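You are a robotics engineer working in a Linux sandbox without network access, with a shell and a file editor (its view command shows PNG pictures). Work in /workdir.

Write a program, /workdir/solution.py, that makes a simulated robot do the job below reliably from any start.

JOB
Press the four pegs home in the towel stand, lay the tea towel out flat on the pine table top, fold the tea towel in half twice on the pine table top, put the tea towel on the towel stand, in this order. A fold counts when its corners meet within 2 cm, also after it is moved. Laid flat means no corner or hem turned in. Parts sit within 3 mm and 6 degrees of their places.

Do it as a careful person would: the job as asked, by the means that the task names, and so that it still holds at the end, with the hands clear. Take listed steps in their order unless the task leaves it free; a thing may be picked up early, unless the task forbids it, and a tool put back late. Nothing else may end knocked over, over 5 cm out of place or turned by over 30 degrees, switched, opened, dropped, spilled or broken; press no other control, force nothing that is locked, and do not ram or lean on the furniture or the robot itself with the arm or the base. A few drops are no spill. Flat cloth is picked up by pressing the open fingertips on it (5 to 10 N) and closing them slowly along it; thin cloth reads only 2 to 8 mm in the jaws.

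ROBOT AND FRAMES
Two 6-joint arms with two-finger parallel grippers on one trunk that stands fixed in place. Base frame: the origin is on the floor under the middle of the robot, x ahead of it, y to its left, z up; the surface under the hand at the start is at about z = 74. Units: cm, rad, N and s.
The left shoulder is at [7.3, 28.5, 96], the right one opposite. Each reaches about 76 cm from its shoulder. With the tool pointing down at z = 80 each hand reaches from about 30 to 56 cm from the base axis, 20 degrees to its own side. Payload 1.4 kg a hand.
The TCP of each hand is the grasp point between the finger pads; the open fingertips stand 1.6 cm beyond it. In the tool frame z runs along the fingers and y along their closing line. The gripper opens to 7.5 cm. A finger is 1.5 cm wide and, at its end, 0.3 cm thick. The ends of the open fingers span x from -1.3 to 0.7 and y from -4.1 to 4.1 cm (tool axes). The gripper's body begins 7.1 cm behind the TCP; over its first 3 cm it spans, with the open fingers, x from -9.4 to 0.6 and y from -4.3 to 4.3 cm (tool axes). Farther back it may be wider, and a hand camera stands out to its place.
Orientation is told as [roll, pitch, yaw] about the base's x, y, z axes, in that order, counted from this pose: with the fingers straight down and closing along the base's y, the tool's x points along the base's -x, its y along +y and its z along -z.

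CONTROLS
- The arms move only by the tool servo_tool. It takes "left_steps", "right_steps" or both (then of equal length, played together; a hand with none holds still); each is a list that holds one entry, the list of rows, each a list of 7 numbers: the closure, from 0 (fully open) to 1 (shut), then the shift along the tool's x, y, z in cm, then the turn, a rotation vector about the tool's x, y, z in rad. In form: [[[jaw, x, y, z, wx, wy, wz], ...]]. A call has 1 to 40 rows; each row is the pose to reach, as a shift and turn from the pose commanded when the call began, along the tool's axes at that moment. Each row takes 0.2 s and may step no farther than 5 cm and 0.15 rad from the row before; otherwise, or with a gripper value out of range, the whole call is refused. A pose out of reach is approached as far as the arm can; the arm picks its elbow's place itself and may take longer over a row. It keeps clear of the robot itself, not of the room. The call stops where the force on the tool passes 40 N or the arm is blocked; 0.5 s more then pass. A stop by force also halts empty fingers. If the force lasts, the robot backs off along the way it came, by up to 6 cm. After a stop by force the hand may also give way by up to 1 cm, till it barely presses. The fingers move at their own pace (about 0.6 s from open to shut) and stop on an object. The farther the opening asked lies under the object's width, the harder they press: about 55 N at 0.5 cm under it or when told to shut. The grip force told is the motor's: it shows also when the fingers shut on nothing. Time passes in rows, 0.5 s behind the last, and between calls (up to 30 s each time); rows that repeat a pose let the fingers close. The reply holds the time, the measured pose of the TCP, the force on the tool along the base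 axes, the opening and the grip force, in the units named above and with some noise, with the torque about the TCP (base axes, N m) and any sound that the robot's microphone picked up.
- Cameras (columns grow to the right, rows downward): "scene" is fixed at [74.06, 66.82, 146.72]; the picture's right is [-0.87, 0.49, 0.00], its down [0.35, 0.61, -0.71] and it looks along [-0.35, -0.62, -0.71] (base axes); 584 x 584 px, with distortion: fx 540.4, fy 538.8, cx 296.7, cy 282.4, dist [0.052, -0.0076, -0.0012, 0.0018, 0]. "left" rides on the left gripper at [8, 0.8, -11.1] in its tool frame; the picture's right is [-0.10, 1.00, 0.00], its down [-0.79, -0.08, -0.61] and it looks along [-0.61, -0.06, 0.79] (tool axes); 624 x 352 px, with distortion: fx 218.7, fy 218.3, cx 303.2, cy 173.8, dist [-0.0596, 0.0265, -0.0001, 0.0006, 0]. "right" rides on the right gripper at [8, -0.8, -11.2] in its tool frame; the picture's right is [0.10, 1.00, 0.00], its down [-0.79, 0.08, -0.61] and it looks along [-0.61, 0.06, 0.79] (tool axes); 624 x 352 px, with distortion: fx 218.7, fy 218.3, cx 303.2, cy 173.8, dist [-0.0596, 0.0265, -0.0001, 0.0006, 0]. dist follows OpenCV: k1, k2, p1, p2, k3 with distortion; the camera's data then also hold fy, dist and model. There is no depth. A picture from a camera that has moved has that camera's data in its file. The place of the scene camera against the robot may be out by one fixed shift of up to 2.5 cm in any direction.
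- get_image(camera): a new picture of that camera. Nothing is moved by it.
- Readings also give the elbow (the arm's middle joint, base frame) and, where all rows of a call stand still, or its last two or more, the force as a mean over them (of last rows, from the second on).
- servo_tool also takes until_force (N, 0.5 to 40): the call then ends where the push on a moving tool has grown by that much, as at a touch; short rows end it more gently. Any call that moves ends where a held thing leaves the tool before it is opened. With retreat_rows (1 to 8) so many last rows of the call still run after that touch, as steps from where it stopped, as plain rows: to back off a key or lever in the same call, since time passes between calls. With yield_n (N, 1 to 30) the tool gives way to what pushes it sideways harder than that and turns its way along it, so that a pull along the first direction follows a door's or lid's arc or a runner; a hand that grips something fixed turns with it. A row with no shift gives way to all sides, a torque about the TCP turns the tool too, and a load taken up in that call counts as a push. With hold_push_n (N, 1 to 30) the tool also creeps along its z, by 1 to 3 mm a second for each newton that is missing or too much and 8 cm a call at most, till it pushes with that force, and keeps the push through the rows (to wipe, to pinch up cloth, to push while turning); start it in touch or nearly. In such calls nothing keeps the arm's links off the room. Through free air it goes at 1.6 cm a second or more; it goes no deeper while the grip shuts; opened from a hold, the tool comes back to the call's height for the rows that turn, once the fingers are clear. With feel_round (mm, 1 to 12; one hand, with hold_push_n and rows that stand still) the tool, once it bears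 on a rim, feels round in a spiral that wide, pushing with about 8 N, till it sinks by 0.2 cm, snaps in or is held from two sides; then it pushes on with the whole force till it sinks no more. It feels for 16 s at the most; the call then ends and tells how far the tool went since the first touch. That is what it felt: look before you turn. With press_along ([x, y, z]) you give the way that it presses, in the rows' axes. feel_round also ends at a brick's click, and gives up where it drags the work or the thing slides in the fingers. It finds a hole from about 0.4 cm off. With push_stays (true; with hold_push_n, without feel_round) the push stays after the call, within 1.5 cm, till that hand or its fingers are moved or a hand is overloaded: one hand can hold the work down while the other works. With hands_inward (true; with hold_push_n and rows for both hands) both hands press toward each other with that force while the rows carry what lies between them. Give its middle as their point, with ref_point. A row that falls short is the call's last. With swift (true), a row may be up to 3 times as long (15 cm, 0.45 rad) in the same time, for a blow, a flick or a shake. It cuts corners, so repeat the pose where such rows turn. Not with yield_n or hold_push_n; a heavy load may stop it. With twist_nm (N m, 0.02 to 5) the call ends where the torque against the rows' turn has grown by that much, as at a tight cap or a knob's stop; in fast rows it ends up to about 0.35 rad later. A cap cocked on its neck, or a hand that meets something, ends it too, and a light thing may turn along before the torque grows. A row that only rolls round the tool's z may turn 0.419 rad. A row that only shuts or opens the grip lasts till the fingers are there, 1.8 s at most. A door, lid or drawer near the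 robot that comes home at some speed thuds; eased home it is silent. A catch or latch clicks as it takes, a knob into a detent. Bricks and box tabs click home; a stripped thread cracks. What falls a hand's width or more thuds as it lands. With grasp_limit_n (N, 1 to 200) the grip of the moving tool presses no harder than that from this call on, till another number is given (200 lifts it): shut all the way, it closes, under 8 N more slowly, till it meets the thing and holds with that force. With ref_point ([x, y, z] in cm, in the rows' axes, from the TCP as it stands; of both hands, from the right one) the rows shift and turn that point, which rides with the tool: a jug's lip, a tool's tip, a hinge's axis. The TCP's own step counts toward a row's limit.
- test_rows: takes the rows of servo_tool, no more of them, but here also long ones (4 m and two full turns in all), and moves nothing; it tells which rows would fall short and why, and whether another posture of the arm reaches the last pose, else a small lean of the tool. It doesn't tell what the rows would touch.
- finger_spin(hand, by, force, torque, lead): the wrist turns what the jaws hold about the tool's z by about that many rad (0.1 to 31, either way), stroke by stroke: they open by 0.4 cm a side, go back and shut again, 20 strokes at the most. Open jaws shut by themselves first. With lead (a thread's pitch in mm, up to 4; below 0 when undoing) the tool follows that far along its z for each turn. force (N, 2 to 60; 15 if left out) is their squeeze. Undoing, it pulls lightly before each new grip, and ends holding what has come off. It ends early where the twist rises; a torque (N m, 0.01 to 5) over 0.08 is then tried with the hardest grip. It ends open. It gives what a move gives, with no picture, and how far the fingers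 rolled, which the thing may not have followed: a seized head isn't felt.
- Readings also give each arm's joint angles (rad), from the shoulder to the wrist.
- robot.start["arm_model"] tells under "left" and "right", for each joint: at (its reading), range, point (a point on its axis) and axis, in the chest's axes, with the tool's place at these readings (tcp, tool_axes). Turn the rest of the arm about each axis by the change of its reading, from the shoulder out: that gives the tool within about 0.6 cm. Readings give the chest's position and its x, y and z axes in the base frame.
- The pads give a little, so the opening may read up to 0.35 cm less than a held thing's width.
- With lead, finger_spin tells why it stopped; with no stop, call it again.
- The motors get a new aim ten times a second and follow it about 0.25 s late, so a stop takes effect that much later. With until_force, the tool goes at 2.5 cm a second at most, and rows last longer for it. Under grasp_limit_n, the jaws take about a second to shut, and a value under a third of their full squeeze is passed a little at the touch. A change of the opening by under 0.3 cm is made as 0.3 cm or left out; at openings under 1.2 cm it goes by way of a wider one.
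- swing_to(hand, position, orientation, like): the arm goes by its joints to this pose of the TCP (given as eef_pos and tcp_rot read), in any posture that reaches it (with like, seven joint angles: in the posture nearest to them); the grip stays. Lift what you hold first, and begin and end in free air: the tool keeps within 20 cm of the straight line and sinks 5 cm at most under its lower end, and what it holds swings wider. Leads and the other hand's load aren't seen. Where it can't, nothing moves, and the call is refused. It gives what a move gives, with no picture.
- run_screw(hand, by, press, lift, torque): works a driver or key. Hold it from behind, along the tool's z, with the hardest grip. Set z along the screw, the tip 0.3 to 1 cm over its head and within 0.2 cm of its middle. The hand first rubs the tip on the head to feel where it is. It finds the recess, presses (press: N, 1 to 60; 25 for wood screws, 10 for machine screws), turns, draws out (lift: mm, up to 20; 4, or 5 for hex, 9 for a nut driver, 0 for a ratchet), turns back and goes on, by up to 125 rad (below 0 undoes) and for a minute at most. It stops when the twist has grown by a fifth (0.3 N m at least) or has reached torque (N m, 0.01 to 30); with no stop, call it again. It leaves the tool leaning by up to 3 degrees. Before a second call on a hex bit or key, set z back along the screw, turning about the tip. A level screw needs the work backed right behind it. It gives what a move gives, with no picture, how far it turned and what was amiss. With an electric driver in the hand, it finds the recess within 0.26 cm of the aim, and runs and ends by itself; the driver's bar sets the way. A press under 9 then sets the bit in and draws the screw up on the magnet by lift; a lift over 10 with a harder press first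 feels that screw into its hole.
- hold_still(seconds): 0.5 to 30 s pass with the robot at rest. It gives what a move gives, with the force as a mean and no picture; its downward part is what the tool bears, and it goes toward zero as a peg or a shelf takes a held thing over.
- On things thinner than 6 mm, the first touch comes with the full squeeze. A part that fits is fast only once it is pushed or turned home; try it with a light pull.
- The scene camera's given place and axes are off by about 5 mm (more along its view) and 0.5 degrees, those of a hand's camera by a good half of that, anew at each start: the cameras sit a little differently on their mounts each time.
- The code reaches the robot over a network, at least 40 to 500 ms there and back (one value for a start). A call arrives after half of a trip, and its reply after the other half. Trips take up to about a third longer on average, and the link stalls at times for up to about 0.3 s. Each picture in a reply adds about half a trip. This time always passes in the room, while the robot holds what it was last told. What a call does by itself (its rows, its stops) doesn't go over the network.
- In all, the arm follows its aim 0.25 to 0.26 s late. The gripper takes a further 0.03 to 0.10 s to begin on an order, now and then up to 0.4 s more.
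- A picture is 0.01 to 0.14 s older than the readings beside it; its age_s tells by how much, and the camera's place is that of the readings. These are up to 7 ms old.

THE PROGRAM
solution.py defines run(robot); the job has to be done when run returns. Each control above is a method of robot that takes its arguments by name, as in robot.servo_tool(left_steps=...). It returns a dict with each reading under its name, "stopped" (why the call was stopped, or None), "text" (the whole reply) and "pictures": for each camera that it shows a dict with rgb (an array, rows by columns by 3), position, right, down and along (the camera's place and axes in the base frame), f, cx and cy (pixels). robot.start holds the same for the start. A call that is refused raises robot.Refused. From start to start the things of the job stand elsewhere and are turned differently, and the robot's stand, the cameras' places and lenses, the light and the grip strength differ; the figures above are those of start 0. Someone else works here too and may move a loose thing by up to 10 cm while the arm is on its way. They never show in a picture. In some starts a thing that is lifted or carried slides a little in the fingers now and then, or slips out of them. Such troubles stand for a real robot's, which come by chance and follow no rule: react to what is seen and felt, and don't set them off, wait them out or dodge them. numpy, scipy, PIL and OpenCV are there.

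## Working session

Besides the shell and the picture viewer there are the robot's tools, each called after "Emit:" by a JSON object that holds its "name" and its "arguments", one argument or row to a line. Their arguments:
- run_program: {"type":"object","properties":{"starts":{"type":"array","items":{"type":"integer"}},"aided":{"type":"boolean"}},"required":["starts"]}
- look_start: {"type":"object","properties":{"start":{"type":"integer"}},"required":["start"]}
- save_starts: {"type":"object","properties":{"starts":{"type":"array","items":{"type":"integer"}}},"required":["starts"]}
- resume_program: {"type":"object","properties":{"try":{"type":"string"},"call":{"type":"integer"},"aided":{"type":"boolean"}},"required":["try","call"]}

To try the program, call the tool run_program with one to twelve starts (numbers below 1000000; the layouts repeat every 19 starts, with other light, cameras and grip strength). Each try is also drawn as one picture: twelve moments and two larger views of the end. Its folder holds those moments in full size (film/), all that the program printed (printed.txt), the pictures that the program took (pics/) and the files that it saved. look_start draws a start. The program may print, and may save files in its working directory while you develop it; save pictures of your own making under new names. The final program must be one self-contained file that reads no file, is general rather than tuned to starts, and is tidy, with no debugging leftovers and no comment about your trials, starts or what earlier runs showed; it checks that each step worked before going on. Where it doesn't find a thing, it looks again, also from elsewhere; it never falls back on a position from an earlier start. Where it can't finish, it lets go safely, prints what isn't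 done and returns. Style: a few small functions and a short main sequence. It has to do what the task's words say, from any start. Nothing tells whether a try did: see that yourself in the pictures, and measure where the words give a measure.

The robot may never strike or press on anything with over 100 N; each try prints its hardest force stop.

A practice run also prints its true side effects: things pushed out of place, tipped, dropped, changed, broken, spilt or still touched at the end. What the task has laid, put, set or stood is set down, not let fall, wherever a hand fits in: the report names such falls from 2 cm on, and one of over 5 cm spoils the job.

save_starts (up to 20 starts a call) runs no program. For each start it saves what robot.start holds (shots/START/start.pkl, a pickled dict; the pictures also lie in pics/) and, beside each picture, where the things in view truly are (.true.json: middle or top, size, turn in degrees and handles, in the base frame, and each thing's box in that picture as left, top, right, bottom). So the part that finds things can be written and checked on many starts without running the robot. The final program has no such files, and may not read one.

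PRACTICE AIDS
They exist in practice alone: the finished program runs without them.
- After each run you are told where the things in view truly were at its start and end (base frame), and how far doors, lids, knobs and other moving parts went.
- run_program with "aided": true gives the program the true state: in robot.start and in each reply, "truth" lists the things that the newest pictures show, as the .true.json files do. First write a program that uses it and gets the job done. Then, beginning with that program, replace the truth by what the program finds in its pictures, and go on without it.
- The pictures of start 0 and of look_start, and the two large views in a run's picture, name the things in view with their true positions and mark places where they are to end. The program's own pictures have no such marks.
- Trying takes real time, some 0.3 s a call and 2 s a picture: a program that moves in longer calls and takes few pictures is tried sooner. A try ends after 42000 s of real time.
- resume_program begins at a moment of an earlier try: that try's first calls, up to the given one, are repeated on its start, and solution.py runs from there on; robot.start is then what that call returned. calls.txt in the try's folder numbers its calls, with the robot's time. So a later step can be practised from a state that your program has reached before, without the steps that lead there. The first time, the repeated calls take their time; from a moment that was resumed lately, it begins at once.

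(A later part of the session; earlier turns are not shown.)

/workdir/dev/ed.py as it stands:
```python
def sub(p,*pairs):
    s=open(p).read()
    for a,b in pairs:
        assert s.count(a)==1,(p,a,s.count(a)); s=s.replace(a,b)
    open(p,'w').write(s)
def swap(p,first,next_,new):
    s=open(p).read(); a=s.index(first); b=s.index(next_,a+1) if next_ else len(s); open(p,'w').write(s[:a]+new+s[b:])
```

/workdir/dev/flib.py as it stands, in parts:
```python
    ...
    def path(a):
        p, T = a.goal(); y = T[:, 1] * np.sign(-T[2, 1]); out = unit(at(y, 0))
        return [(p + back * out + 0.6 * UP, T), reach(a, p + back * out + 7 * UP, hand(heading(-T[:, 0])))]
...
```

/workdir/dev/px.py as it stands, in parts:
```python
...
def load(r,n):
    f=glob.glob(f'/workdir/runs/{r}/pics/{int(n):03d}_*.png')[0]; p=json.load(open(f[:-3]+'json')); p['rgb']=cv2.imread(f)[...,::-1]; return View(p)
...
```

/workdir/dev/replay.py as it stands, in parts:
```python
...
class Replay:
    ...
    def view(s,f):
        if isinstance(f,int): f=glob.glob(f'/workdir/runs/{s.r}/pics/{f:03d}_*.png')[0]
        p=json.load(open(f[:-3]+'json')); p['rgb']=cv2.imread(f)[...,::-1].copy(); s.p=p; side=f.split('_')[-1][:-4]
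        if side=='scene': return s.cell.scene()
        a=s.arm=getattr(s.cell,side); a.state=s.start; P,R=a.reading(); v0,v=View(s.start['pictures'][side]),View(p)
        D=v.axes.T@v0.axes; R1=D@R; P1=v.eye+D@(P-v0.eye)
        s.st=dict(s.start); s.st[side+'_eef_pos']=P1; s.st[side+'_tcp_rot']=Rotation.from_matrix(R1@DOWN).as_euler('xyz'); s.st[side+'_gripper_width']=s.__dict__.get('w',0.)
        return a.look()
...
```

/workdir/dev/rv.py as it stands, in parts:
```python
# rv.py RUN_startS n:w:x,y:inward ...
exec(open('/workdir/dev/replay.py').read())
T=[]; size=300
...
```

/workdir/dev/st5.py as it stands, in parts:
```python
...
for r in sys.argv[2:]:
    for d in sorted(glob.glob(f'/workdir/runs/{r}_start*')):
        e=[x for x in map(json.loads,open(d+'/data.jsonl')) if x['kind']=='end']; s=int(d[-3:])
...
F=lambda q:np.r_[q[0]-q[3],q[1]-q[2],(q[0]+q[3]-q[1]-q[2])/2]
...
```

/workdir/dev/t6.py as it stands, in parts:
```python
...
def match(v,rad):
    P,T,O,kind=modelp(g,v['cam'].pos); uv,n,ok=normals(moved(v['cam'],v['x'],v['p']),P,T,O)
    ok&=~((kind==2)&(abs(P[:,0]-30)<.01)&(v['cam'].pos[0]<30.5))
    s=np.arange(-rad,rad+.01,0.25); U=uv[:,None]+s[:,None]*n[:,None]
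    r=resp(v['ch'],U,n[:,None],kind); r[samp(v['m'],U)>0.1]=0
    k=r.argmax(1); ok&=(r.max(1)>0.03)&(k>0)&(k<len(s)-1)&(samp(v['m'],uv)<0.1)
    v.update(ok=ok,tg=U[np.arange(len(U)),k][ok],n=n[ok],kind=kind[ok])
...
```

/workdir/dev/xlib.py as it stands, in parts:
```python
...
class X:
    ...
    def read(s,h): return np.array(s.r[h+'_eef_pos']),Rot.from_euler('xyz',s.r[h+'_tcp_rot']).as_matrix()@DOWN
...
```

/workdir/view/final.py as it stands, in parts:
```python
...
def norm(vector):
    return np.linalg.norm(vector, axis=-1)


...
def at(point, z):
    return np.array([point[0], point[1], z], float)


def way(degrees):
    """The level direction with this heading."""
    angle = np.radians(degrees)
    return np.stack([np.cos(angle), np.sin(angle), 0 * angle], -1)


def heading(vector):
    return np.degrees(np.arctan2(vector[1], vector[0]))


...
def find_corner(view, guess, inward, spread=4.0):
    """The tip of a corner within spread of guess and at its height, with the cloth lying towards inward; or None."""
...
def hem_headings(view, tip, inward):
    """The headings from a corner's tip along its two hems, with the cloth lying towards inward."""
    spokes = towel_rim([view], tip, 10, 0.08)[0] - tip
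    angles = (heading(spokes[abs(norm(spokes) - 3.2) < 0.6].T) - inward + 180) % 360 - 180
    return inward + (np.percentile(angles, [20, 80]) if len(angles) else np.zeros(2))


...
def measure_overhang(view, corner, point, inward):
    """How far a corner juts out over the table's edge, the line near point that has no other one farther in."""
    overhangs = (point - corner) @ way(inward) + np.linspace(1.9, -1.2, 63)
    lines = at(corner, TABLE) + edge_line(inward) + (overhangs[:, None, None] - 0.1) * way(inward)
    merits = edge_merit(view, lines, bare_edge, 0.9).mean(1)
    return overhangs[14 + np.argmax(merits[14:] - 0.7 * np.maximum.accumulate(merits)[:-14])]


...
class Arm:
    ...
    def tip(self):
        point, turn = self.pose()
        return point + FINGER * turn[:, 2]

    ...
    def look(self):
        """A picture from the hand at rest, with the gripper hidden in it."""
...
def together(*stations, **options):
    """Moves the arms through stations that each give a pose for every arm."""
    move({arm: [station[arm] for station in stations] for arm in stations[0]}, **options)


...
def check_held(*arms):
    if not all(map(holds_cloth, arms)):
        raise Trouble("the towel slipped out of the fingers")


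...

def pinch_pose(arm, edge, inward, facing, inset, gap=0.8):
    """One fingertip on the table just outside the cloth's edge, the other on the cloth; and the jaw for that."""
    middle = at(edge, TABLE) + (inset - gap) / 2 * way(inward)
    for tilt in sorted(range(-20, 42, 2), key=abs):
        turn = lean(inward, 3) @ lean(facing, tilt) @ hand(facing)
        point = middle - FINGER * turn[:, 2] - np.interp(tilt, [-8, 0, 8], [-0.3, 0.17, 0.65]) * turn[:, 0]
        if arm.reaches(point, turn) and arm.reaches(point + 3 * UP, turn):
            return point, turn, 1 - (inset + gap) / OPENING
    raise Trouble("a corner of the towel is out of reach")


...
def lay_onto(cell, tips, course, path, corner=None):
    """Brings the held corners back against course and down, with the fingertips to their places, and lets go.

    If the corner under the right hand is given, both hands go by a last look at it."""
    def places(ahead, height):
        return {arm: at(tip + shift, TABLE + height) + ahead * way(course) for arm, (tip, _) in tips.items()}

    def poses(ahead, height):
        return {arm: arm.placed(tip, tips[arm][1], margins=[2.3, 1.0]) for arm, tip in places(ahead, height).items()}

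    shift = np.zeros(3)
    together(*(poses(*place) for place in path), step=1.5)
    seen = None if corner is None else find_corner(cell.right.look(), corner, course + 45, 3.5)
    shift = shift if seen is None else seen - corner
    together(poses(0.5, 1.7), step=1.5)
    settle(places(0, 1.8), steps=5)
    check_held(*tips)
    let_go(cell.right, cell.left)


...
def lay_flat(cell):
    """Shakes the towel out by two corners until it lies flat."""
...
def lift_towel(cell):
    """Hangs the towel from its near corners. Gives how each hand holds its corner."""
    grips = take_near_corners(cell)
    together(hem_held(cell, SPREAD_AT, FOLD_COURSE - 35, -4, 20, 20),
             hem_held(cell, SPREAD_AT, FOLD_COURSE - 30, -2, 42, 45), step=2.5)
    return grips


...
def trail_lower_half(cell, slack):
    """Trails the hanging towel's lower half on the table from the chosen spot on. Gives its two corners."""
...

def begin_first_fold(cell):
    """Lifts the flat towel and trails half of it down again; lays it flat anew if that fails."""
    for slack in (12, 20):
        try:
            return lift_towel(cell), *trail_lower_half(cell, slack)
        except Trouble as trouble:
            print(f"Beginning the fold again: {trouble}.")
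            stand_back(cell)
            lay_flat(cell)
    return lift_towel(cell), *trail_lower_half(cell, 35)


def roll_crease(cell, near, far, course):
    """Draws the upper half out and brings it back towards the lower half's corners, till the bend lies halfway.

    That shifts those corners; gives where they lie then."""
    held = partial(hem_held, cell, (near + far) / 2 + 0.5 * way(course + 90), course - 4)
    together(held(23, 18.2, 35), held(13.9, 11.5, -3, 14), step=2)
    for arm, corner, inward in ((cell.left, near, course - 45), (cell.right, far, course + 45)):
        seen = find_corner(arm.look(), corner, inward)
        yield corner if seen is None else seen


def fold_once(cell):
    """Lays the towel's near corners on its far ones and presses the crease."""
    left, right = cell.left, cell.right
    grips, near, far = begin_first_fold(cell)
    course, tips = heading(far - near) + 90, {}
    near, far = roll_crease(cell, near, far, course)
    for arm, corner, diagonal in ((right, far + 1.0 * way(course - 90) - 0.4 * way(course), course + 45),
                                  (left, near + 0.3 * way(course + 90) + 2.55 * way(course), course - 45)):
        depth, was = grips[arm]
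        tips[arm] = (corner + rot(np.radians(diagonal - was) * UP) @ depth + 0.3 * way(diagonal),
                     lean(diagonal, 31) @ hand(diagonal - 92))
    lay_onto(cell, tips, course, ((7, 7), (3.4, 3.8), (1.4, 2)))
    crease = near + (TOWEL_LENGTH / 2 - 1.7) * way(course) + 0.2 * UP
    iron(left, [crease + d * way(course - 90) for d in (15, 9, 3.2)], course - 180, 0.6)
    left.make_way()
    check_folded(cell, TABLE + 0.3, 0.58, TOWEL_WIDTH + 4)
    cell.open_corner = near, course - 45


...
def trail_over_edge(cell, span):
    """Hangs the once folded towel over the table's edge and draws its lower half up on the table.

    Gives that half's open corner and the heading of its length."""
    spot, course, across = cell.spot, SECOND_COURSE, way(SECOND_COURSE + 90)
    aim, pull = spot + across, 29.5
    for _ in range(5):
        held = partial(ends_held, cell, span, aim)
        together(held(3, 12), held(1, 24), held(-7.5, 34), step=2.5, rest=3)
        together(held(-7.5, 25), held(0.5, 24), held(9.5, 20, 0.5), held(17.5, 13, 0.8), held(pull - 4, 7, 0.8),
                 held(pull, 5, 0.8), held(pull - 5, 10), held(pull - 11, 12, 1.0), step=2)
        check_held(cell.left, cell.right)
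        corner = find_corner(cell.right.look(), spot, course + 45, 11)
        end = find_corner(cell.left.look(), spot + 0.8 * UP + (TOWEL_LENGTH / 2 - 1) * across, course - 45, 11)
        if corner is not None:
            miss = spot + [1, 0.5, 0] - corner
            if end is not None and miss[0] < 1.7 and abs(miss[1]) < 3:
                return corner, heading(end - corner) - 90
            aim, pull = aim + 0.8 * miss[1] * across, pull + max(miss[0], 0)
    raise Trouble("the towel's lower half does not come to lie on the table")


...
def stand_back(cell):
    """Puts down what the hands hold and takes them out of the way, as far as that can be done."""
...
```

View /workdir/view/a.png

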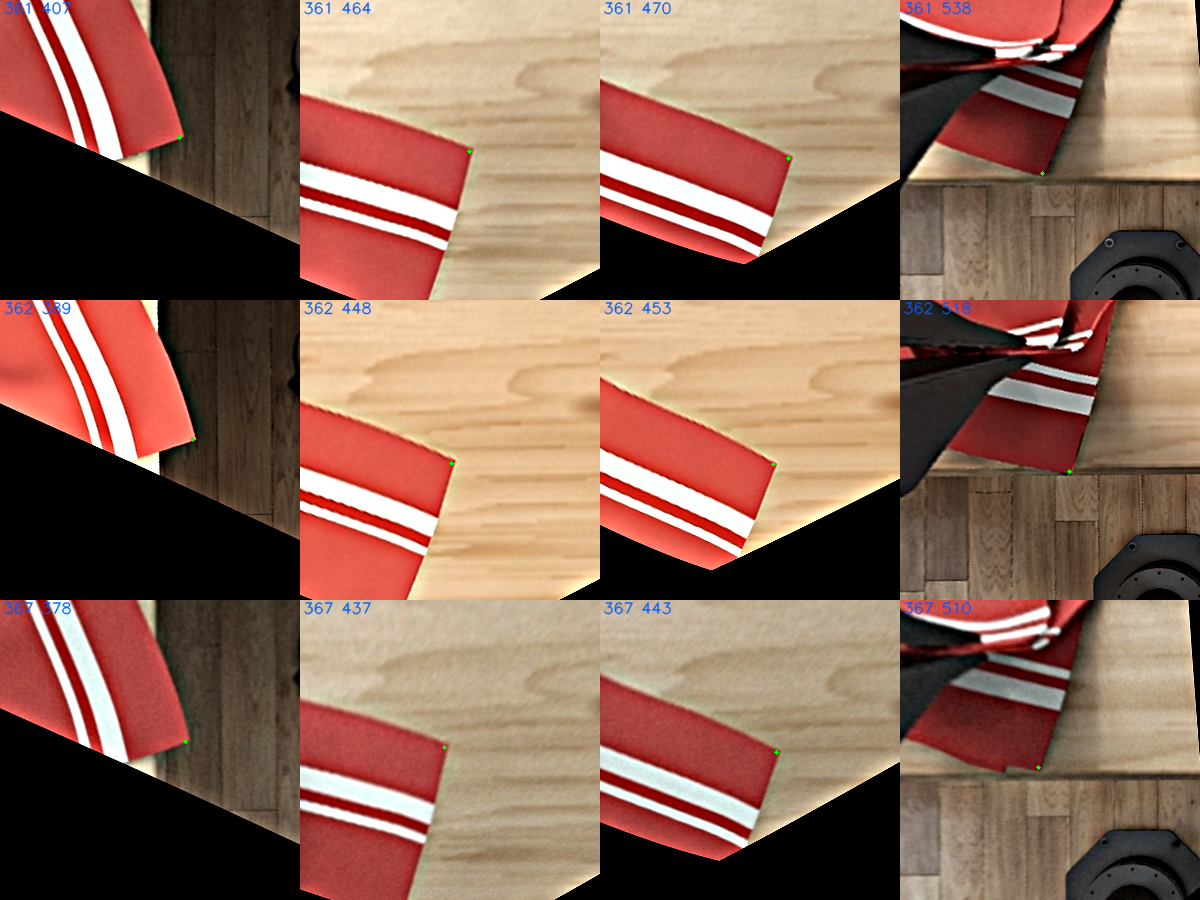

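Emit:
{"name": "save_starts", "arguments": {
  "starts": [335,336,337,338,339,340,341,344,345,323,324,325,326,327,328,330,331,332,333,334]
}}

```text
shots/335: start.pkl, pics/000_scene.true.json, pics/000_right.true.json, pics/000_left.true.json
shots/336: start.pkl, pics/000_scene.true.json, pics/000_right.true.json, pics/000_left.true.json
shots/337: start.pkl, pics/000_scene.true.json, pics/000_right.true.json, pics/000_left.true.json
shots/338: start.pkl, pics/000_scene.true.json, pics/000_right.true.json, pics/000_left.true.json
shots/339: start.pkl, pics/000_scene.true.json, pics/000_right.true.json, pics/000_left.true.json
shots/340: start.pkl, pics/000_scene.true.json, pics/000_right.true.json, pics/000_left.true.json
shots/341: start.pkl, pics/000_scene.true.json, pics/000_right.true.json, pics/000_left.true.json
shots/344: start.pkl, pics/000_scene.true.json, pics/000_right.true.json, pics/000_left.true.json
shots/345: start.pkl, pics/000_scene.true.json, pics/000_right.true.json, pics/000_left.true.json
shots/323: start.pkl, pics/000_scene.true.json, pics/000_right.true.json, pics/000_left.true.json
shots/324: start.pkl, pics/000_scene.true.json, pics/000_right.true.json, pics/000_left.true.json
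shots/325: start.pkl, pics/000_scene.true.json, pics/000_right.true.json, pics/000_left.true.json
shots/326: start.pkl, pics/000_scene.true.json, pics/000_right.true.json, pics/000_left.true.json
shots/327: start.pkl, pics/000_scene.true.json, pics/000_right.true.json, pics/000_left.true.json
shots/328: start.pkl, pics/000_scene.true.json, pics/000_right.true.json, pics/000_left.true.json
shots/330: start.pkl, pics/000_scene.true.json, pics/000_right.true.json, pics/000_left.true.json
shots/331: start.pkl, pics/000_scene.true.json, pics/000_right.true.json, pics/000_left.true.json
shots/332: start.pkl, pics/000_scene.true.json, pics/000_right.true.json, pics/000_left.true.json
shots/333: start.pkl, pics/000_scene.true.json, pics/000_right.true.json, pics/000_left.true.json
shots/334: start.pkl, pics/000_scene.true.json, pics/000_right.true.json, pics/000_left.true.json
```

```bash
cd /workdir; cat > dev/ft.py <<'E'
# features of fold 1 from final runs
exec(open('/workdir/dev/replay.py').read())
import os
from multiprocessing import Pool
def one(d):
  try:
    r=d.split('/')[-1]; R=Replay(r); F=R.files; side=''.join(f.split('_')[-1][0] for f in F); N=[int(f.split('/')[-1][:3]) for f in F]
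    i=side.rindex('lrlrsr'); o={}
    for k,nm in enumerate(('D0','C0','D1','C1')):
        R.w=0.2; v=R.view(F[i+k]); g=np.array([30,-7,74.]) if k%2==0 else o['D0']+34*way(-20)
        o[nm]=find_corner(v,g,(25,115)[k%2],7); o['t'+nm]=R.arm.tip(); o['h'+nm]=hem_headings(v,o[nm],(25,115)[k%2])
    j=side.rindex('ss',0,i); m=re.match('ss(r+)(l+)',side[j:]); R.w=3.75
    v=R.view(F[j+m.end(1)-1]); k=find_corner(v,np.array([48.5,-47,74.]),57); o['oB']=measure_overhang(v,k,np.array([48,-45,74.]),90); o['dB']=hem_headings(v,k,57).mean()
    v=R.view(F[j+m.end(2)-2]); k=find_corner(v,at(v.eye,74)-[1.4,0,0],-30); o['oA']=measure_overhang(v,k,np.array([29.5,0,74.]),0); o['dA']=hem_headings(v,k,-30).mean()
    o['trails']=(i+2-(j+m.end(2)-1))//2; o['tw']=np.degrees([R.cell.left.twist,R.cell.right.twist]); o['scene']=N[i+4]
    return int(r[-3:]),o
  except Exception as e: print(d,repr(e)); return 0,None
P='/workdir/dev/ft.pkl'; A=pickle.load(open(P,'rb')) if os.path.exists(P) else {}
cv2.setNumThreads(1)
with Pool(2) as p: A.update(p.map(one,[d for r in sys.argv[1:] for d in sorted(glob.glob(f'/workdir/runs/{r}_start*'))],1))
A.pop(0,None); pickle.dump(A,open(P,'wb')); print(len(A))
E
sleep 5; OMP_NUM_THREADS=1 python3 dev/ft.py 149 166 170 172
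```

```text
/workdir/runs/166_start341 ValueError('substring not found')
/workdir/runs/170_start355 ValueError('substring not found')
/workdir/runs/149_start329 FileNotFoundError(2, 'No such file or directory')
45
```

```bash
cd /workdir; cat > dev/ft2.py <<'E'
import sys; sys.argv=['',323]
import io,contextlib
with contextlib.redirect_stdout(io.StringIO()): exec(open('/workdir/dev/st5.py').read())
A=pickle.load(open('/workdir/dev/ft.pkl','rb')); Z=[];Y=[];S=[]
names='c0 c1 Dmv Cmv dL hL sL dR hR sR oA dA oB dB trails Dy Dx len hC hD twLx twLy twLz twRx twRy twRz'.split()
for n,l,q in R:
    s=int(n); o=A.get(s)
    if o is None or norm(q[:,None]-q).max()>4: continue
    c0,c1=heading(o['C0']-o['D0'])+90,heading(o['C1']-o['D1'])+90; u,w=way(c0),way(c0+90)
    Z.append([c0,c1,(o['D1']-o['D0'])@u,(o['C1']-o['C0'])@u,(o['tD1']-o['D1'])@u,o['tD1'][2]-74,(o['tD1']-o['D1'])@w,(o['tC1']-o['C1'])@u,o['tC1'][2]-74,(o['tC1']-o['C1'])@w,o['oA'],o['dA'],o['oB'],o['dB'],o['trails'],o['D1'][1],o['D1'][0],norm(o['C1']-o['D1']),o['hC1'].mean(),o['hD1'].mean(),*o['tw'].ravel()]); Y.append(F(q)); S.append(s)
Z,Y,S=np.array(Z),np.array(Y),np.array(S); Y0=Y.copy()
for m in (S<347,S>=347): print(Y[m].mean(0)); Y[m]-=Y[m].mean(0)
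print(len(Z),'            A-D u,w  B-C u,w  top-bottom u,w')
for k,nm in enumerate(names): print('%7s %7.2f %5.2f'%(nm,Z[:,k].mean(),Z[:,k].std()),np.corrcoef(Z[:,k],Y.T)[0,1:])
np.set_printoptions(precision=1)
for k in np.argsort(Y[:,3])[[0,1,2,3,-8,-7,-6,-5,-4,-3,-2,-1]]: print(S[k],Y0[k,:4],Z[k,:18])
E
python3 dev/ft2.py
```

```text
[ 0.33 -0.68  0.42  0.35 -0.02 -0.21]
[ 0.08 -0.12  0.54  0.07 -0.05 -0.16]
34             A-D u,w  B-C u,w  top-bottom u,w
     c0   69.96  1.78 [-0.12  0.13  0.03  0.05  0.08 -0.07]
     c1   67.22  2.31 [-0.19 -0.22 -0.04 -0.44  0.06  0.34]
    Dmv    0.84  0.58 [ 0.17  0.37  0.07  0.61  0.02 -0.52]
    Cmv   -0.78  0.46 [-0.08 -0.47 -0.10 -0.64  0.02  0.50]
     dL   13.96  0.59 [-0.17 -0.38 -0.09 -0.61 -0.00  0.53]
     hL   11.62  0.10 [ 0.27 -0.25 -0.18  0.11  0.02 -0.13]
     sL   -3.08  0.23 [ 0.04  0.42 -0.07  0.46  0.21 -0.48]
     dR   13.74  0.50 [ 0.05  0.48  0.11  0.62 -0.08 -0.46]
     hR   11.61  0.32 [-0.01  0.20  0.06  0.25  0.04 -0.28]
     sR    2.39  0.23 [ 0.33 -0.31  0.06  0.01 -0.21  0.11]
     oA    1.46  0.97 [-0.05 -0.07 -0.11 -0.12 -0.20  0.15]
     dA  -32.04  6.82 [-0.02  0.04 -0.10  0.04 -0.19  0.14]
     oB    1.90  0.23 [ 0.02  0.09  0.05  0.19  0.16 -0.25]
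     dB   59.45  2.37 [ 0.03 -0.25  0.11 -0.24 -0.21  0.25]
 trails    3.91  2.82 [-0.05  0.08  0.13  0.04  0.25 -0.15]
     Dy   -7.22  1.16 [ 0.46 -0.41 -0.08 -0.03 -0.06 -0.12]
     Dx   30.33  0.57 [ 0.22  0.09 -0.21  0.39  0.02 -0.38]
    len   33.85  0.35 [ 0.25 -0.35  0.09 -0.10 -0.10  0.15]
     hC  111.90  2.22 [-0.06 -0.21 -0.09 -0.35  0.08  0.28]
     hD   20.83  2.12 [ 0.04 -0.21 -0.12 -0.22  0.07  0.15]
   twLx   -0.11  1.05 [ 0.04  0.04 -0.03 -0.00 -0.04  0.28]
   twLy    0.25  2.71 [-0.04  0.15  0.05  0.35 -0.07 -0.35]
   twLz   -0.23  2.08 [-0.06  0.25  0.07  0.39 -0.21 -0.15]
   twRx    0.76  0.80 [ 0.01  0.07  0.24  0.20 -0.27  0.09]
   twRy    0.49  2.36 [-0.01 -0.06 -0.02 -0.10  0.05 -0.23]
   twRz   -1.40  2.66 [ 0.35 -0.36 -0.14  0.08 -0.36  0.10]
353 [-0.1 -0.2  0.9 -0.9] [ 71.0  68.1   1.0  -0.8  13.9  11.6  -3.3  13.8  11.8   2.4   2.2 -27.3   1.7  60.7   2.0  -6.1  30.0  34.4]
339 [ 0.4 -1.0  0.2 -0.6] [ 71.2  71.3  -0.0   0.0  14.9  11.6  -3.3  12.9  11.7   2.4   0.3 -40.9   2.3  58.4   7.0  -6.5  30.4  34.0]
338 [ 0.3 -1.3  0.3 -0.5] [ 69.0  68.0   0.2  -0.4  14.6  11.8  -3.2  13.4  11.6   2.5   1.7 -37.5   2.2  59.3   8.0  -7.6  29.9  33.9]
344 [-0.2 -0.2  0.9 -0.3] [ 69.4  66.1   1.0  -0.9  13.8  11.7  -3.1  13.9  11.9   2.5   1.9 -25.5   1.8  61.3   2.0  -7.2  29.7  34.0]
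352 [-0.1  0.9  0.8  0.6] [ 68.4  64.2   1.3  -1.2  13.5  11.6  -3.1  14.5  11.9   2.5   2.0 -23.8   1.7  57.5   2.0  -7.5  29.6  34.0]
361 [-0.6  1.1  1.3  0.6] [ 73.7  70.2   0.9  -1.1  13.8  11.5  -2.8  14.1  11.6   2.1   1.7 -26.4   1.8  62.1   2.0  -9.8  30.3  33.2]
369 [-0.2  0.5  0.5  0.9] [ 68.6  65.4   0.8  -1.1  14.0  11.7  -3.4  14.1  11.1   2.4   0.5 -42.0   2.2  55.7   6.0  -8.7  31.1  33.9]
342 [ 0.3  0.4  0.0  1.3] [ 68.3  66.0   0.6  -0.7  14.3  11.6  -2.8  13.7  11.7   2.0   1.7 -29.0   2.1  54.5   6.0 -10.1  30.3  33.2]
346 [ 0.2  0.3  0.3  1.8] [ 71.6  66.1   1.8  -1.4  13.0  11.7  -2.7  14.4  12.1   2.3  -0.9 -43.5   2.1  55.2   8.0  -8.1  31.5  33.7]
343 [ 0.5 -0.6  1.5  1.8] [ 68.8  63.9   1.7  -1.3  13.1  11.7  -3.1  14.3  11.7   2.9   0.3 -40.6   2.4  58.4   8.0  -4.7  30.3  34.6]
367 [ 1.0 -0.5 -0.6  1.5] [ 72.9  66.7   1.9  -1.7  12.8  11.7  -2.8  14.9  11.8   2.4   1.9 -23.9   1.7  61.0   2.0  -7.0  30.8  33.8]
362 [ 0.7  0.1 -0.0  2.0] [ 69.7  65.2   1.5  -1.2  13.4  11.6  -2.8  14.1  12.1   2.3   2.0 -28.3   2.1  61.4   2.0  -6.0  30.5  33.8]
```

```bash
cd /workdir; cat > dev/ft3.py <<'E'
import io,contextlib
with contextlib.redirect_stdout(io.StringIO()): exec(open('/workdir/dev/ft2.py').read())
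np.set_printoptions(precision=2)
E={s:y for s,y in zip(S,Y0)}; E1={s:y for s,y in zip(S,Y)}; Z=[];S=[]
names='rot Du Dw Cu Cw hLu hLw hRu hRw dL0 sL0 dR0 sR0 c0 hD hC'.split()
for s,o in A.items():
    c0,c1=heading(o['C0']-o['D0'])+90,heading(o['C1']-o['D1'])+90; M=np.array([way(c0),way(c0+90)])
    Z.append(np.r_[c1-c0,M@(o['D1']-o['D0']),M@(o['C1']-o['C0']),M@(o['tD1']-o['tD0']),M@(o['tC1']-o['tC0']),M@(o['tD0']-o['D0']),M@(o['tC0']-o['C0']),c0,o['hD0'].mean()-c0,o['hC0'].mean()-c0]); S.append(s)
Z=np.array(Z)
for k,nm in enumerate(names): print('%7s %7.2f %5.2f'%(nm,Z[:,k].mean(),Z[:,k].std()),np.corrcoef(Z[:,k],Z[:,0])[0,1:])
np.set_printoptions(precision=1)
for k in np.argsort(Z[:,0]): print(S[k],Z[k,:14],E.get(S[k],np.zeros(0))[:6])
E
python3 dev/ft3.py
```

```text
    rot   -2.78  1.73 [ 1.00]
     Du    0.85  0.57 [-0.99]
     Dw   -0.19  0.13 [ 0.87]
     Cu   -0.79  0.47 [ 0.98]
     Cw   -0.08  0.12 [ 0.52]
    hLu    2.10  0.90 [-0.32]
    hLw   -1.96  0.67 [ 0.86]
    hRu    0.55  1.60 [-0.60]
    hRw   -1.91  0.69 [ 0.88]
    dL0   12.70  0.88 [ 0.34]
    sL0   -1.28  0.63 [-0.91]
    dR0   12.42  1.59 [ 0.59]
    sR0    4.20  0.74 [-0.81]
     c0   70.19  1.83 [-0.16]
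     hD  -46.65  1.08 [-0.44]
     hC   44.11  1.16 [-0.06]
367 [-6.2  1.9 -0.4 -1.7 -0.2  2.5 -3.0  2.2 -2.9 12.3 -0.2 11.0  5.1 72.9] [ 1.0 -0.5 -0.6  1.5  0.4 -1.2]
346 [-5.5  1.8 -0.4 -1.4 -0.1  1.8 -2.7  1.0 -2.5 13.0 -0.3 12.0  4.7 71.6] [ 0.2  0.3  0.3  1.8  0.5 -1.0]
330 [-5.3  1.8 -0.3 -1.4 -0.3  3.4 -2.5  2.8 -2.5 11.4 -0.8 10.1  4.9 71.9] []
336 [-5.2  1.7 -0.3 -1.3 -0.2  2.9 -2.8  1.0 -2.9 12.0 -0.3 11.9  4.8 70.7] [ 0.2  0.1  0.2  0.6  0.3 -0.8]
343 [-5.0  1.7 -0.3 -1.3 -0.1  3.5 -2.6  2.5 -2.8 11.3 -0.8 10.6  5.6 68.8] [ 0.5 -0.6  1.5  1.8 -1.0 -1.2]
334 [-4.7  1.5 -0.3 -1.3  0.1  2.4 -2.5  1.0 -2.5 12.4 -0.7 12.0  4.8 71.1] []
368 [-4.7  1.5 -0.3 -1.2 -0.3  3.4 -2.4  2.6 -2.3 11.4 -0.9 10.2  4.7 69.9] [ 0.7 -1.1  0.1 -0.1  0.1 -0.6]
354 [-4.6  1.5 -0.3 -1.2 -0.2  2.6 -2.4  2.3 -2.6 12.1 -0.9 10.8  4.9 70.9] [ 0.3 -0.6  0.3  0.0 -0.3 -0.2]
362 [-4.5  1.5 -0.3 -1.2 -0.3  2.6 -2.7  1.7 -2.9 12.3 -0.4 11.2  5.0 69.7] [ 0.7  0.1 -0.0  2.0  0.2 -1.2]
356 [-4.4  1.4 -0.3 -1.2  0.1  2.5 -2.8  1.1 -2.9 12.4 -0.9 12.0  5.3 69.1] [-0.2  0.7  1.1 -0.2 -0.3  0.8]
352 [-4.2  1.3 -0.3 -1.2 -0.2  2.6 -2.6  0.2 -2.6 12.2 -0.8 13.0  4.9 68.4] [-0.1  0.9  0.8  0.6 -0.4  0.1]
333 [-4.1  1.1 -0.3 -1.4  0.0  2.7 -2.7  0.6 -2.6 12.1 -0.7 12.5  5.2 68.0] []
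326 [-4.1  1.2 -0.4 -1.3 -0.2  2.8 -2.4  2.4 -2.5 12.0 -0.9 10.6  4.9 72.7] []
364 [-4.0  1.2 -0.3 -1.1 -0.3  2.9 -2.6  2.0 -2.3 11.8 -0.7 10.9  4.7 69.0] [ 0.4 -0.0  0.4  0.1  0.2 -0.2]
365 [-3.9  1.3 -0.2 -1.0 -0.0  2.3 -2.1  2.2 -2.0 12.5 -0.9 10.9  4.2 71.0] [-0.3  0.4  1.1 -0.2 -0.4 -0.2]
328 [-3.9  1.4 -0.3 -0.9 -0.2  1.5 -1.9  1.9 -1.7 13.2 -1.1 11.0  3.9 72.3] []
347 [-3.9  1.1 -0.2 -1.1 -0.2  2.4 -2.7  1.1 -2.8 12.4 -0.5 11.8  5.1 69.6] [ 0.2 -0.2  0.3  0.3  0.2 -0.5]
349 [-3.8  1.2 -0.2 -1.0 -0.4  3.1 -2.3  2.8 -2.1 11.6 -0.9 10.0  4.4 70.0] [-0.0  0.6  1.2 -0.3  0.6 -0.0]
361 [-3.5  0.9 -0.3 -1.1  0.1  0.0 -2.1  1.4 -2.1 14.8 -1.1 11.7  4.2 73.7] [-0.6  1.1  1.3  0.6 -1.0  0.3]
344 [-3.3  1.0 -0.2 -0.9 -0.2  1.8 -2.2  1.7 -2.2 12.9 -1.0 11.3  4.5 69.4] [-0.2 -0.2  0.9 -0.3  0.4  0.2]
369 [-3.2  0.8 -0.1 -1.1  0.0  0.5 -2.7 -2.4 -2.3 14.3 -0.8 15.3  4.8 68.6] [-0.2  0.5  0.5  0.9 -0.1 -0.6]
332 [-3.2  1.0 -0.3 -0.9 -0.2  1.9 -2.1  1.6 -2.2 12.9 -1.1 11.6  4.4 72.2] []
323 [-3.2  0.9 -0.3 -0.9 -0.0  1.6 -1.7  1.6 -1.6 13.1 -1.4 11.3  3.7 72.3] []
337 [-3.1  0.8 -0.1 -1.0 -0.1  3.6 -2.5  1.5 -2.4 11.3 -0.8 11.4  4.8 67.0] [ 0.2 -1.4  0.4 -0.1 -0.7  0.7]
353 [-2.9  1.0 -0.1 -0.8 -0.1  2.7 -1.8  2.8 -2.0 12.1 -1.5 10.3  4.3 71.0] [-0.1 -0.2  0.9 -0.9  0.5 -1.1]
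342 [-2.3  0.6 -0.1 -0.7 -0.0  0.4 -1.3 -2.3 -1.4 14.4 -1.7 15.2  3.4 68.3] [ 0.3  0.4  0.0  1.3  0.6 -0.6]
348 [-2.2  0.6 -0.0 -0.7  0.0  0.6 -2.1 -2.6 -1.9 14.1 -1.2 15.6  3.9 67.7] [ 0.1 -0.3  0.5  0.0 -0.2 -0.4]
325 [-2.2  0.7 -0.1 -0.6 -0.0  1.9 -1.8 -1.6 -1.7 12.9 -1.6 14.6  4.1 67.1] []
363 [-2.1  0.5 -0.2 -0.7  0.0  2.2 -1.3 -0.9 -1.5 12.6 -1.8 13.8  3.6 69.0] [ 0.1 -0.3  0.6 -0.3 -0.0 -0.2]
360 [-1.6  0.4 -0.1 -0.5 -0.0  0.7 -0.9 -0.3 -0.7 14.0 -2.4 13.4  3.1 72.2] [-0.4  0.4  0.5 -0.5  0.1  0.3]
350 [-1.4  0.5 -0.1 -0.3 -0.1  1.6 -1.8 -0.3 -1.4 13.1 -1.5 13.3  3.5 72.4] [-0.1 -0.4  0.5 -0.1 -0.1 -0.4]
366 [-1.4  0.3 -0.1 -0.5  0.0  0.3 -1.1 -2.9 -0.7 14.4 -2.0 15.8  3.0 71.8] [-0.4  0.2  1.2 -0.6 -0.5 -0.0]
345 [-1.4  0.5 -0.1 -0.3 -0.1  1.5 -1.4 -0.0 -1.2 13.4 -1.7 12.9  3.5 68.6] [ 0.4 -1.1  0.2 -0.1 -0.1  0.0]
338 [-1.0  0.2 -0.2 -0.4  0.1  2.7 -2.3 -1.2 -2.2 12.1 -1.1 14.3  4.8 69.0] [ 0.3 -1.3  0.3 -0.5 -0.3  0.5]
370 [-1.0  0.4  0.0 -0.2  0.0  1.5 -1.7  0.4 -1.7 13.4 -1.7 12.5  3.9 72.0] [ 0.3 -1.6  0.2 -0.3 -0.3  0.5]
331 [-1.0  0.3 -0.0 -0.3  0.0  1.4 -1.3 -0.4 -1.4 13.4 -1.5 13.3  3.3 70.3] []
358 [-0.9  0.2 -0.1 -0.3  0.1  0.9 -1.7 -2.2 -1.5 13.9 -1.9 15.0  4.3 73.5] [-0.1 -0.2  0.6 -0.2  0.4  0.6]
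335 [-0.7  0.2 -0.1 -0.2  0.0  1.8 -1.4 -1.1 -1.1 13.0 -1.8 14.0  3.4 68.4] [ 0.7 -1.5  0.3  0.1 -0.3 -0.0]
340 [-0.6  0.2  0.0 -0.1 -0.0  1.4 -0.9 -1.0 -1.2 13.3 -2.1 13.9  3.4 69.3] [ 0.5 -1.1  0.3 -0.2 -0.2 -0.4]
357 [-0.5  0.2 -0.2 -0.1 -0.0  2.8 -1.5  0.4 -1.2 12.0 -2.0 12.6  4.1 69.0] [ 1.0 -2.1 -0.1  0.0 -0.9  1.0]
351 [-0.5  0.0 -0.1 -0.3 -0.0  2.5 -1.6 -0.2 -1.5 12.5 -1.7 13.3  3.9 68.6] [-0.1 -0.1  0.4 -0.4  0.2 -0.5]
324 [-0.2  0.1 -0.1 -0.0 -0.1  3.3 -1.4  1.1 -1.0 11.5 -2.0 12.0  3.4 69.6] []
359 [-0.2  0.0  0.0 -0.1 -0.0  2.4 -0.3 -1.0 -0.5 12.3 -2.5 13.8  2.5 66.5] [-0.2 -0.3  0.5 -0.4  0.6  0.2]
327 [-0.0  0.0  0.0 -0.0 -0.0  1.9 -0.5 -0.1 -0.6 13.0 -2.5 13.2  2.7 72.2] []
339 [ 0.1 -0.0 -0.0  0.0  0.0  2.6 -0.8  1.3 -0.9 12.3 -2.5 11.6  3.2 71.2] [ 0.4 -1.0  0.2 -0.6  0.6  0.3]
```

```bash
cd /workdir; cat > /tmp/e.py <<'E'
exec(open('dev/ed.py').read())
s=open('src/p8_towel.py').read(); a,b=s.index('def begin_first_fold'),s.index('    for arm, corner, diagonal in ((right, far')
s=s[:a]+'''def look_again(arm, corner, inward, spread=4.0):
    """Where a corner lies that may have shifted; where it was last seen if it is covered."""
    seen = find_corner(arm.look(), corner, inward, spread)
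    return corner if seen is None else seen


def roll_crease(cell, near, far):
    """Draws the upper half out and brings it back towards the lower half's corners, till the bend lies halfway.

    If the lower half turns along, the bend has not rolled and it is done again. Gives where the corners lie then."""
    for _ in range(3):
        course = heading(far - near) + 90
        held = partial(hem_held, cell, (near + far) / 2 + 0.5 * way(course + 90), course - 4)
        together(held(23, 18.2, 35), held(13.9, 11.5, -3, 14), step=2)
        check_held(cell.left, cell.right)
        near, far = look_again(cell.left, near, course - 45), look_again(cell.right, far, course + 45)
        log('rolled', heading(far - near) + 90 - course)
        if abs(heading(far - near) + 90 - course) < 1.9:
            break
    return near, far


def begin_first_fold(cell):
    """Lifts the flat towel and trails half of it down again; lays it flat anew if that fails."""
    def begin(slack):
        return lift_towel(cell), *roll_crease(cell, *trail_lower_half(cell, slack))

    for slack in (12, 20):
        try:
            return begin(slack)
        except Trouble as trouble:
            log('RETRY fold', trouble)
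            print(f"Beginning the fold again: {trouble}.")
            stand_back(cell)
            lay_flat(cell)
    return begin(35)


def fold_once(cell):
    """Lays the towel's near corners on its far ones and presses the crease."""
    left, right = cell.left, cell.right
    grips, near, far = begin_first_fold(cell)
    course, tips = heading(far - near) + 90, {}
'''+s[b:]; open('src/p8_towel.py','w').write(s)
sub('src/p8_towel.py',('+ 2.55 * way(course)','+ 2.95 * way(course)'),('''    seen = None if corner is None else find_corner(cell.right.look(), corner, course + 45, 3.5)
    shift = shift if seen is None else seen - corner
    log('close look', seen is not None, shift @ way(course), shift @ way(course + 90))
''','''    if corner is not None:
        shift = look_again(cell.right, corner, course + 45, 3.5) - corner
'''))
s=open('src/p8_towel.py').read(); a,b=s.index('def look_again'),s.index('def roll_crease'); f=s[a:b]; s=s[:a]+s[b:]; k=s.index('def pinch_pose'); open('src/p8_towel.py','w').write(s[:k]+f+s[k:])
E
cp solution.py view/final_172.py; python3 /tmp/e.py; python3 dev/final.py; cp view/final.py solution.py; diff view/final_172.py solution.py | head -120; python3 -c "import solution"
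```

```text
big find_miss 30
big shake_out 26
1587 lines ['log(']
1018a1019,1024
> def look_again(arm, corner, inward, spread=4.0):
>     """Where a corner lies that may have shifted; where it was last seen if it is covered."""
>     seen = find_corner(arm.look(), corner, inward, spread)
>     return corner if seen is None else seen
> 
> 
1212,1213c1218,1219
<     seen = None if corner is None else find_corner(cell.right.look(), corner, course + 45, 3.5)
<     shift = shift if seen is None else seen - corner
---
>     if corner is not None:
>         shift = look_again(cell.right, corner, course + 45, 3.5) - corner
1398a1405,1419
> def roll_crease(cell, near, far):
>     """Draws the upper half out and brings it back towards the lower half's corners, till the bend lies halfway.
> 
>     If the lower half turns along, the bend has not rolled and it is done again. Gives where the corners lie then."""
>     for _ in range(3):
>         course = heading(far - near) + 90
>         held = partial(hem_held, cell, (near + far) / 2 + 0.5 * way(course + 90), course - 4)
>         together(held(23, 18.2, 35), held(13.9, 11.5, -3, 14), step=2)
>         check_held(cell.left, cell.right)
>         near, far = look_again(cell.left, near, course - 45), look_again(cell.right, far, course + 45)
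>         if abs(heading(far - near) + 90 - course) < 1.9:
>             break
>     return near, far
> 
> 
1400a1422,1424
>     def begin(slack):
>         return lift_towel(cell), *roll_crease(cell, *trail_lower_half(cell, slack))
> 
1403c1427
<             return lift_towel(cell), *trail_lower_half(cell, slack)
---
>             return begin(slack)
1408,1419c1432
<     return lift_towel(cell), *trail_lower_half(cell, 35)
< 
< 
< def roll_crease(cell, near, far, course):
<     """Draws the upper half out and brings it back towards the lower half's corners, till the bend lies halfway.
< 
<     That shifts those corners; gives where they lie then."""
<     held = partial(hem_held, cell, (near + far) / 2 + 0.5 * way(course + 90), course - 4)
<     together(held(23, 18.2, 35), held(13.9, 11.5, -3, 14), step=2)
<     for arm, corner, inward in ((cell.left, near, course - 45), (cell.right, far, course + 45)):
<         seen = find_corner(arm.look(), corner, inward)
<         yield corner if seen is None else seen
---
>     return begin(35)
1427d1439
<     near, far = roll_crease(cell, near, far, course)
1429c1441
<                                   (left, near + 0.3 * way(course + 90) + 2.55 * way(course), course - 45)):
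---
>                                   (left, near + 0.3 * way(course + 90) + 2.95 * way(course), course - 45)):
```

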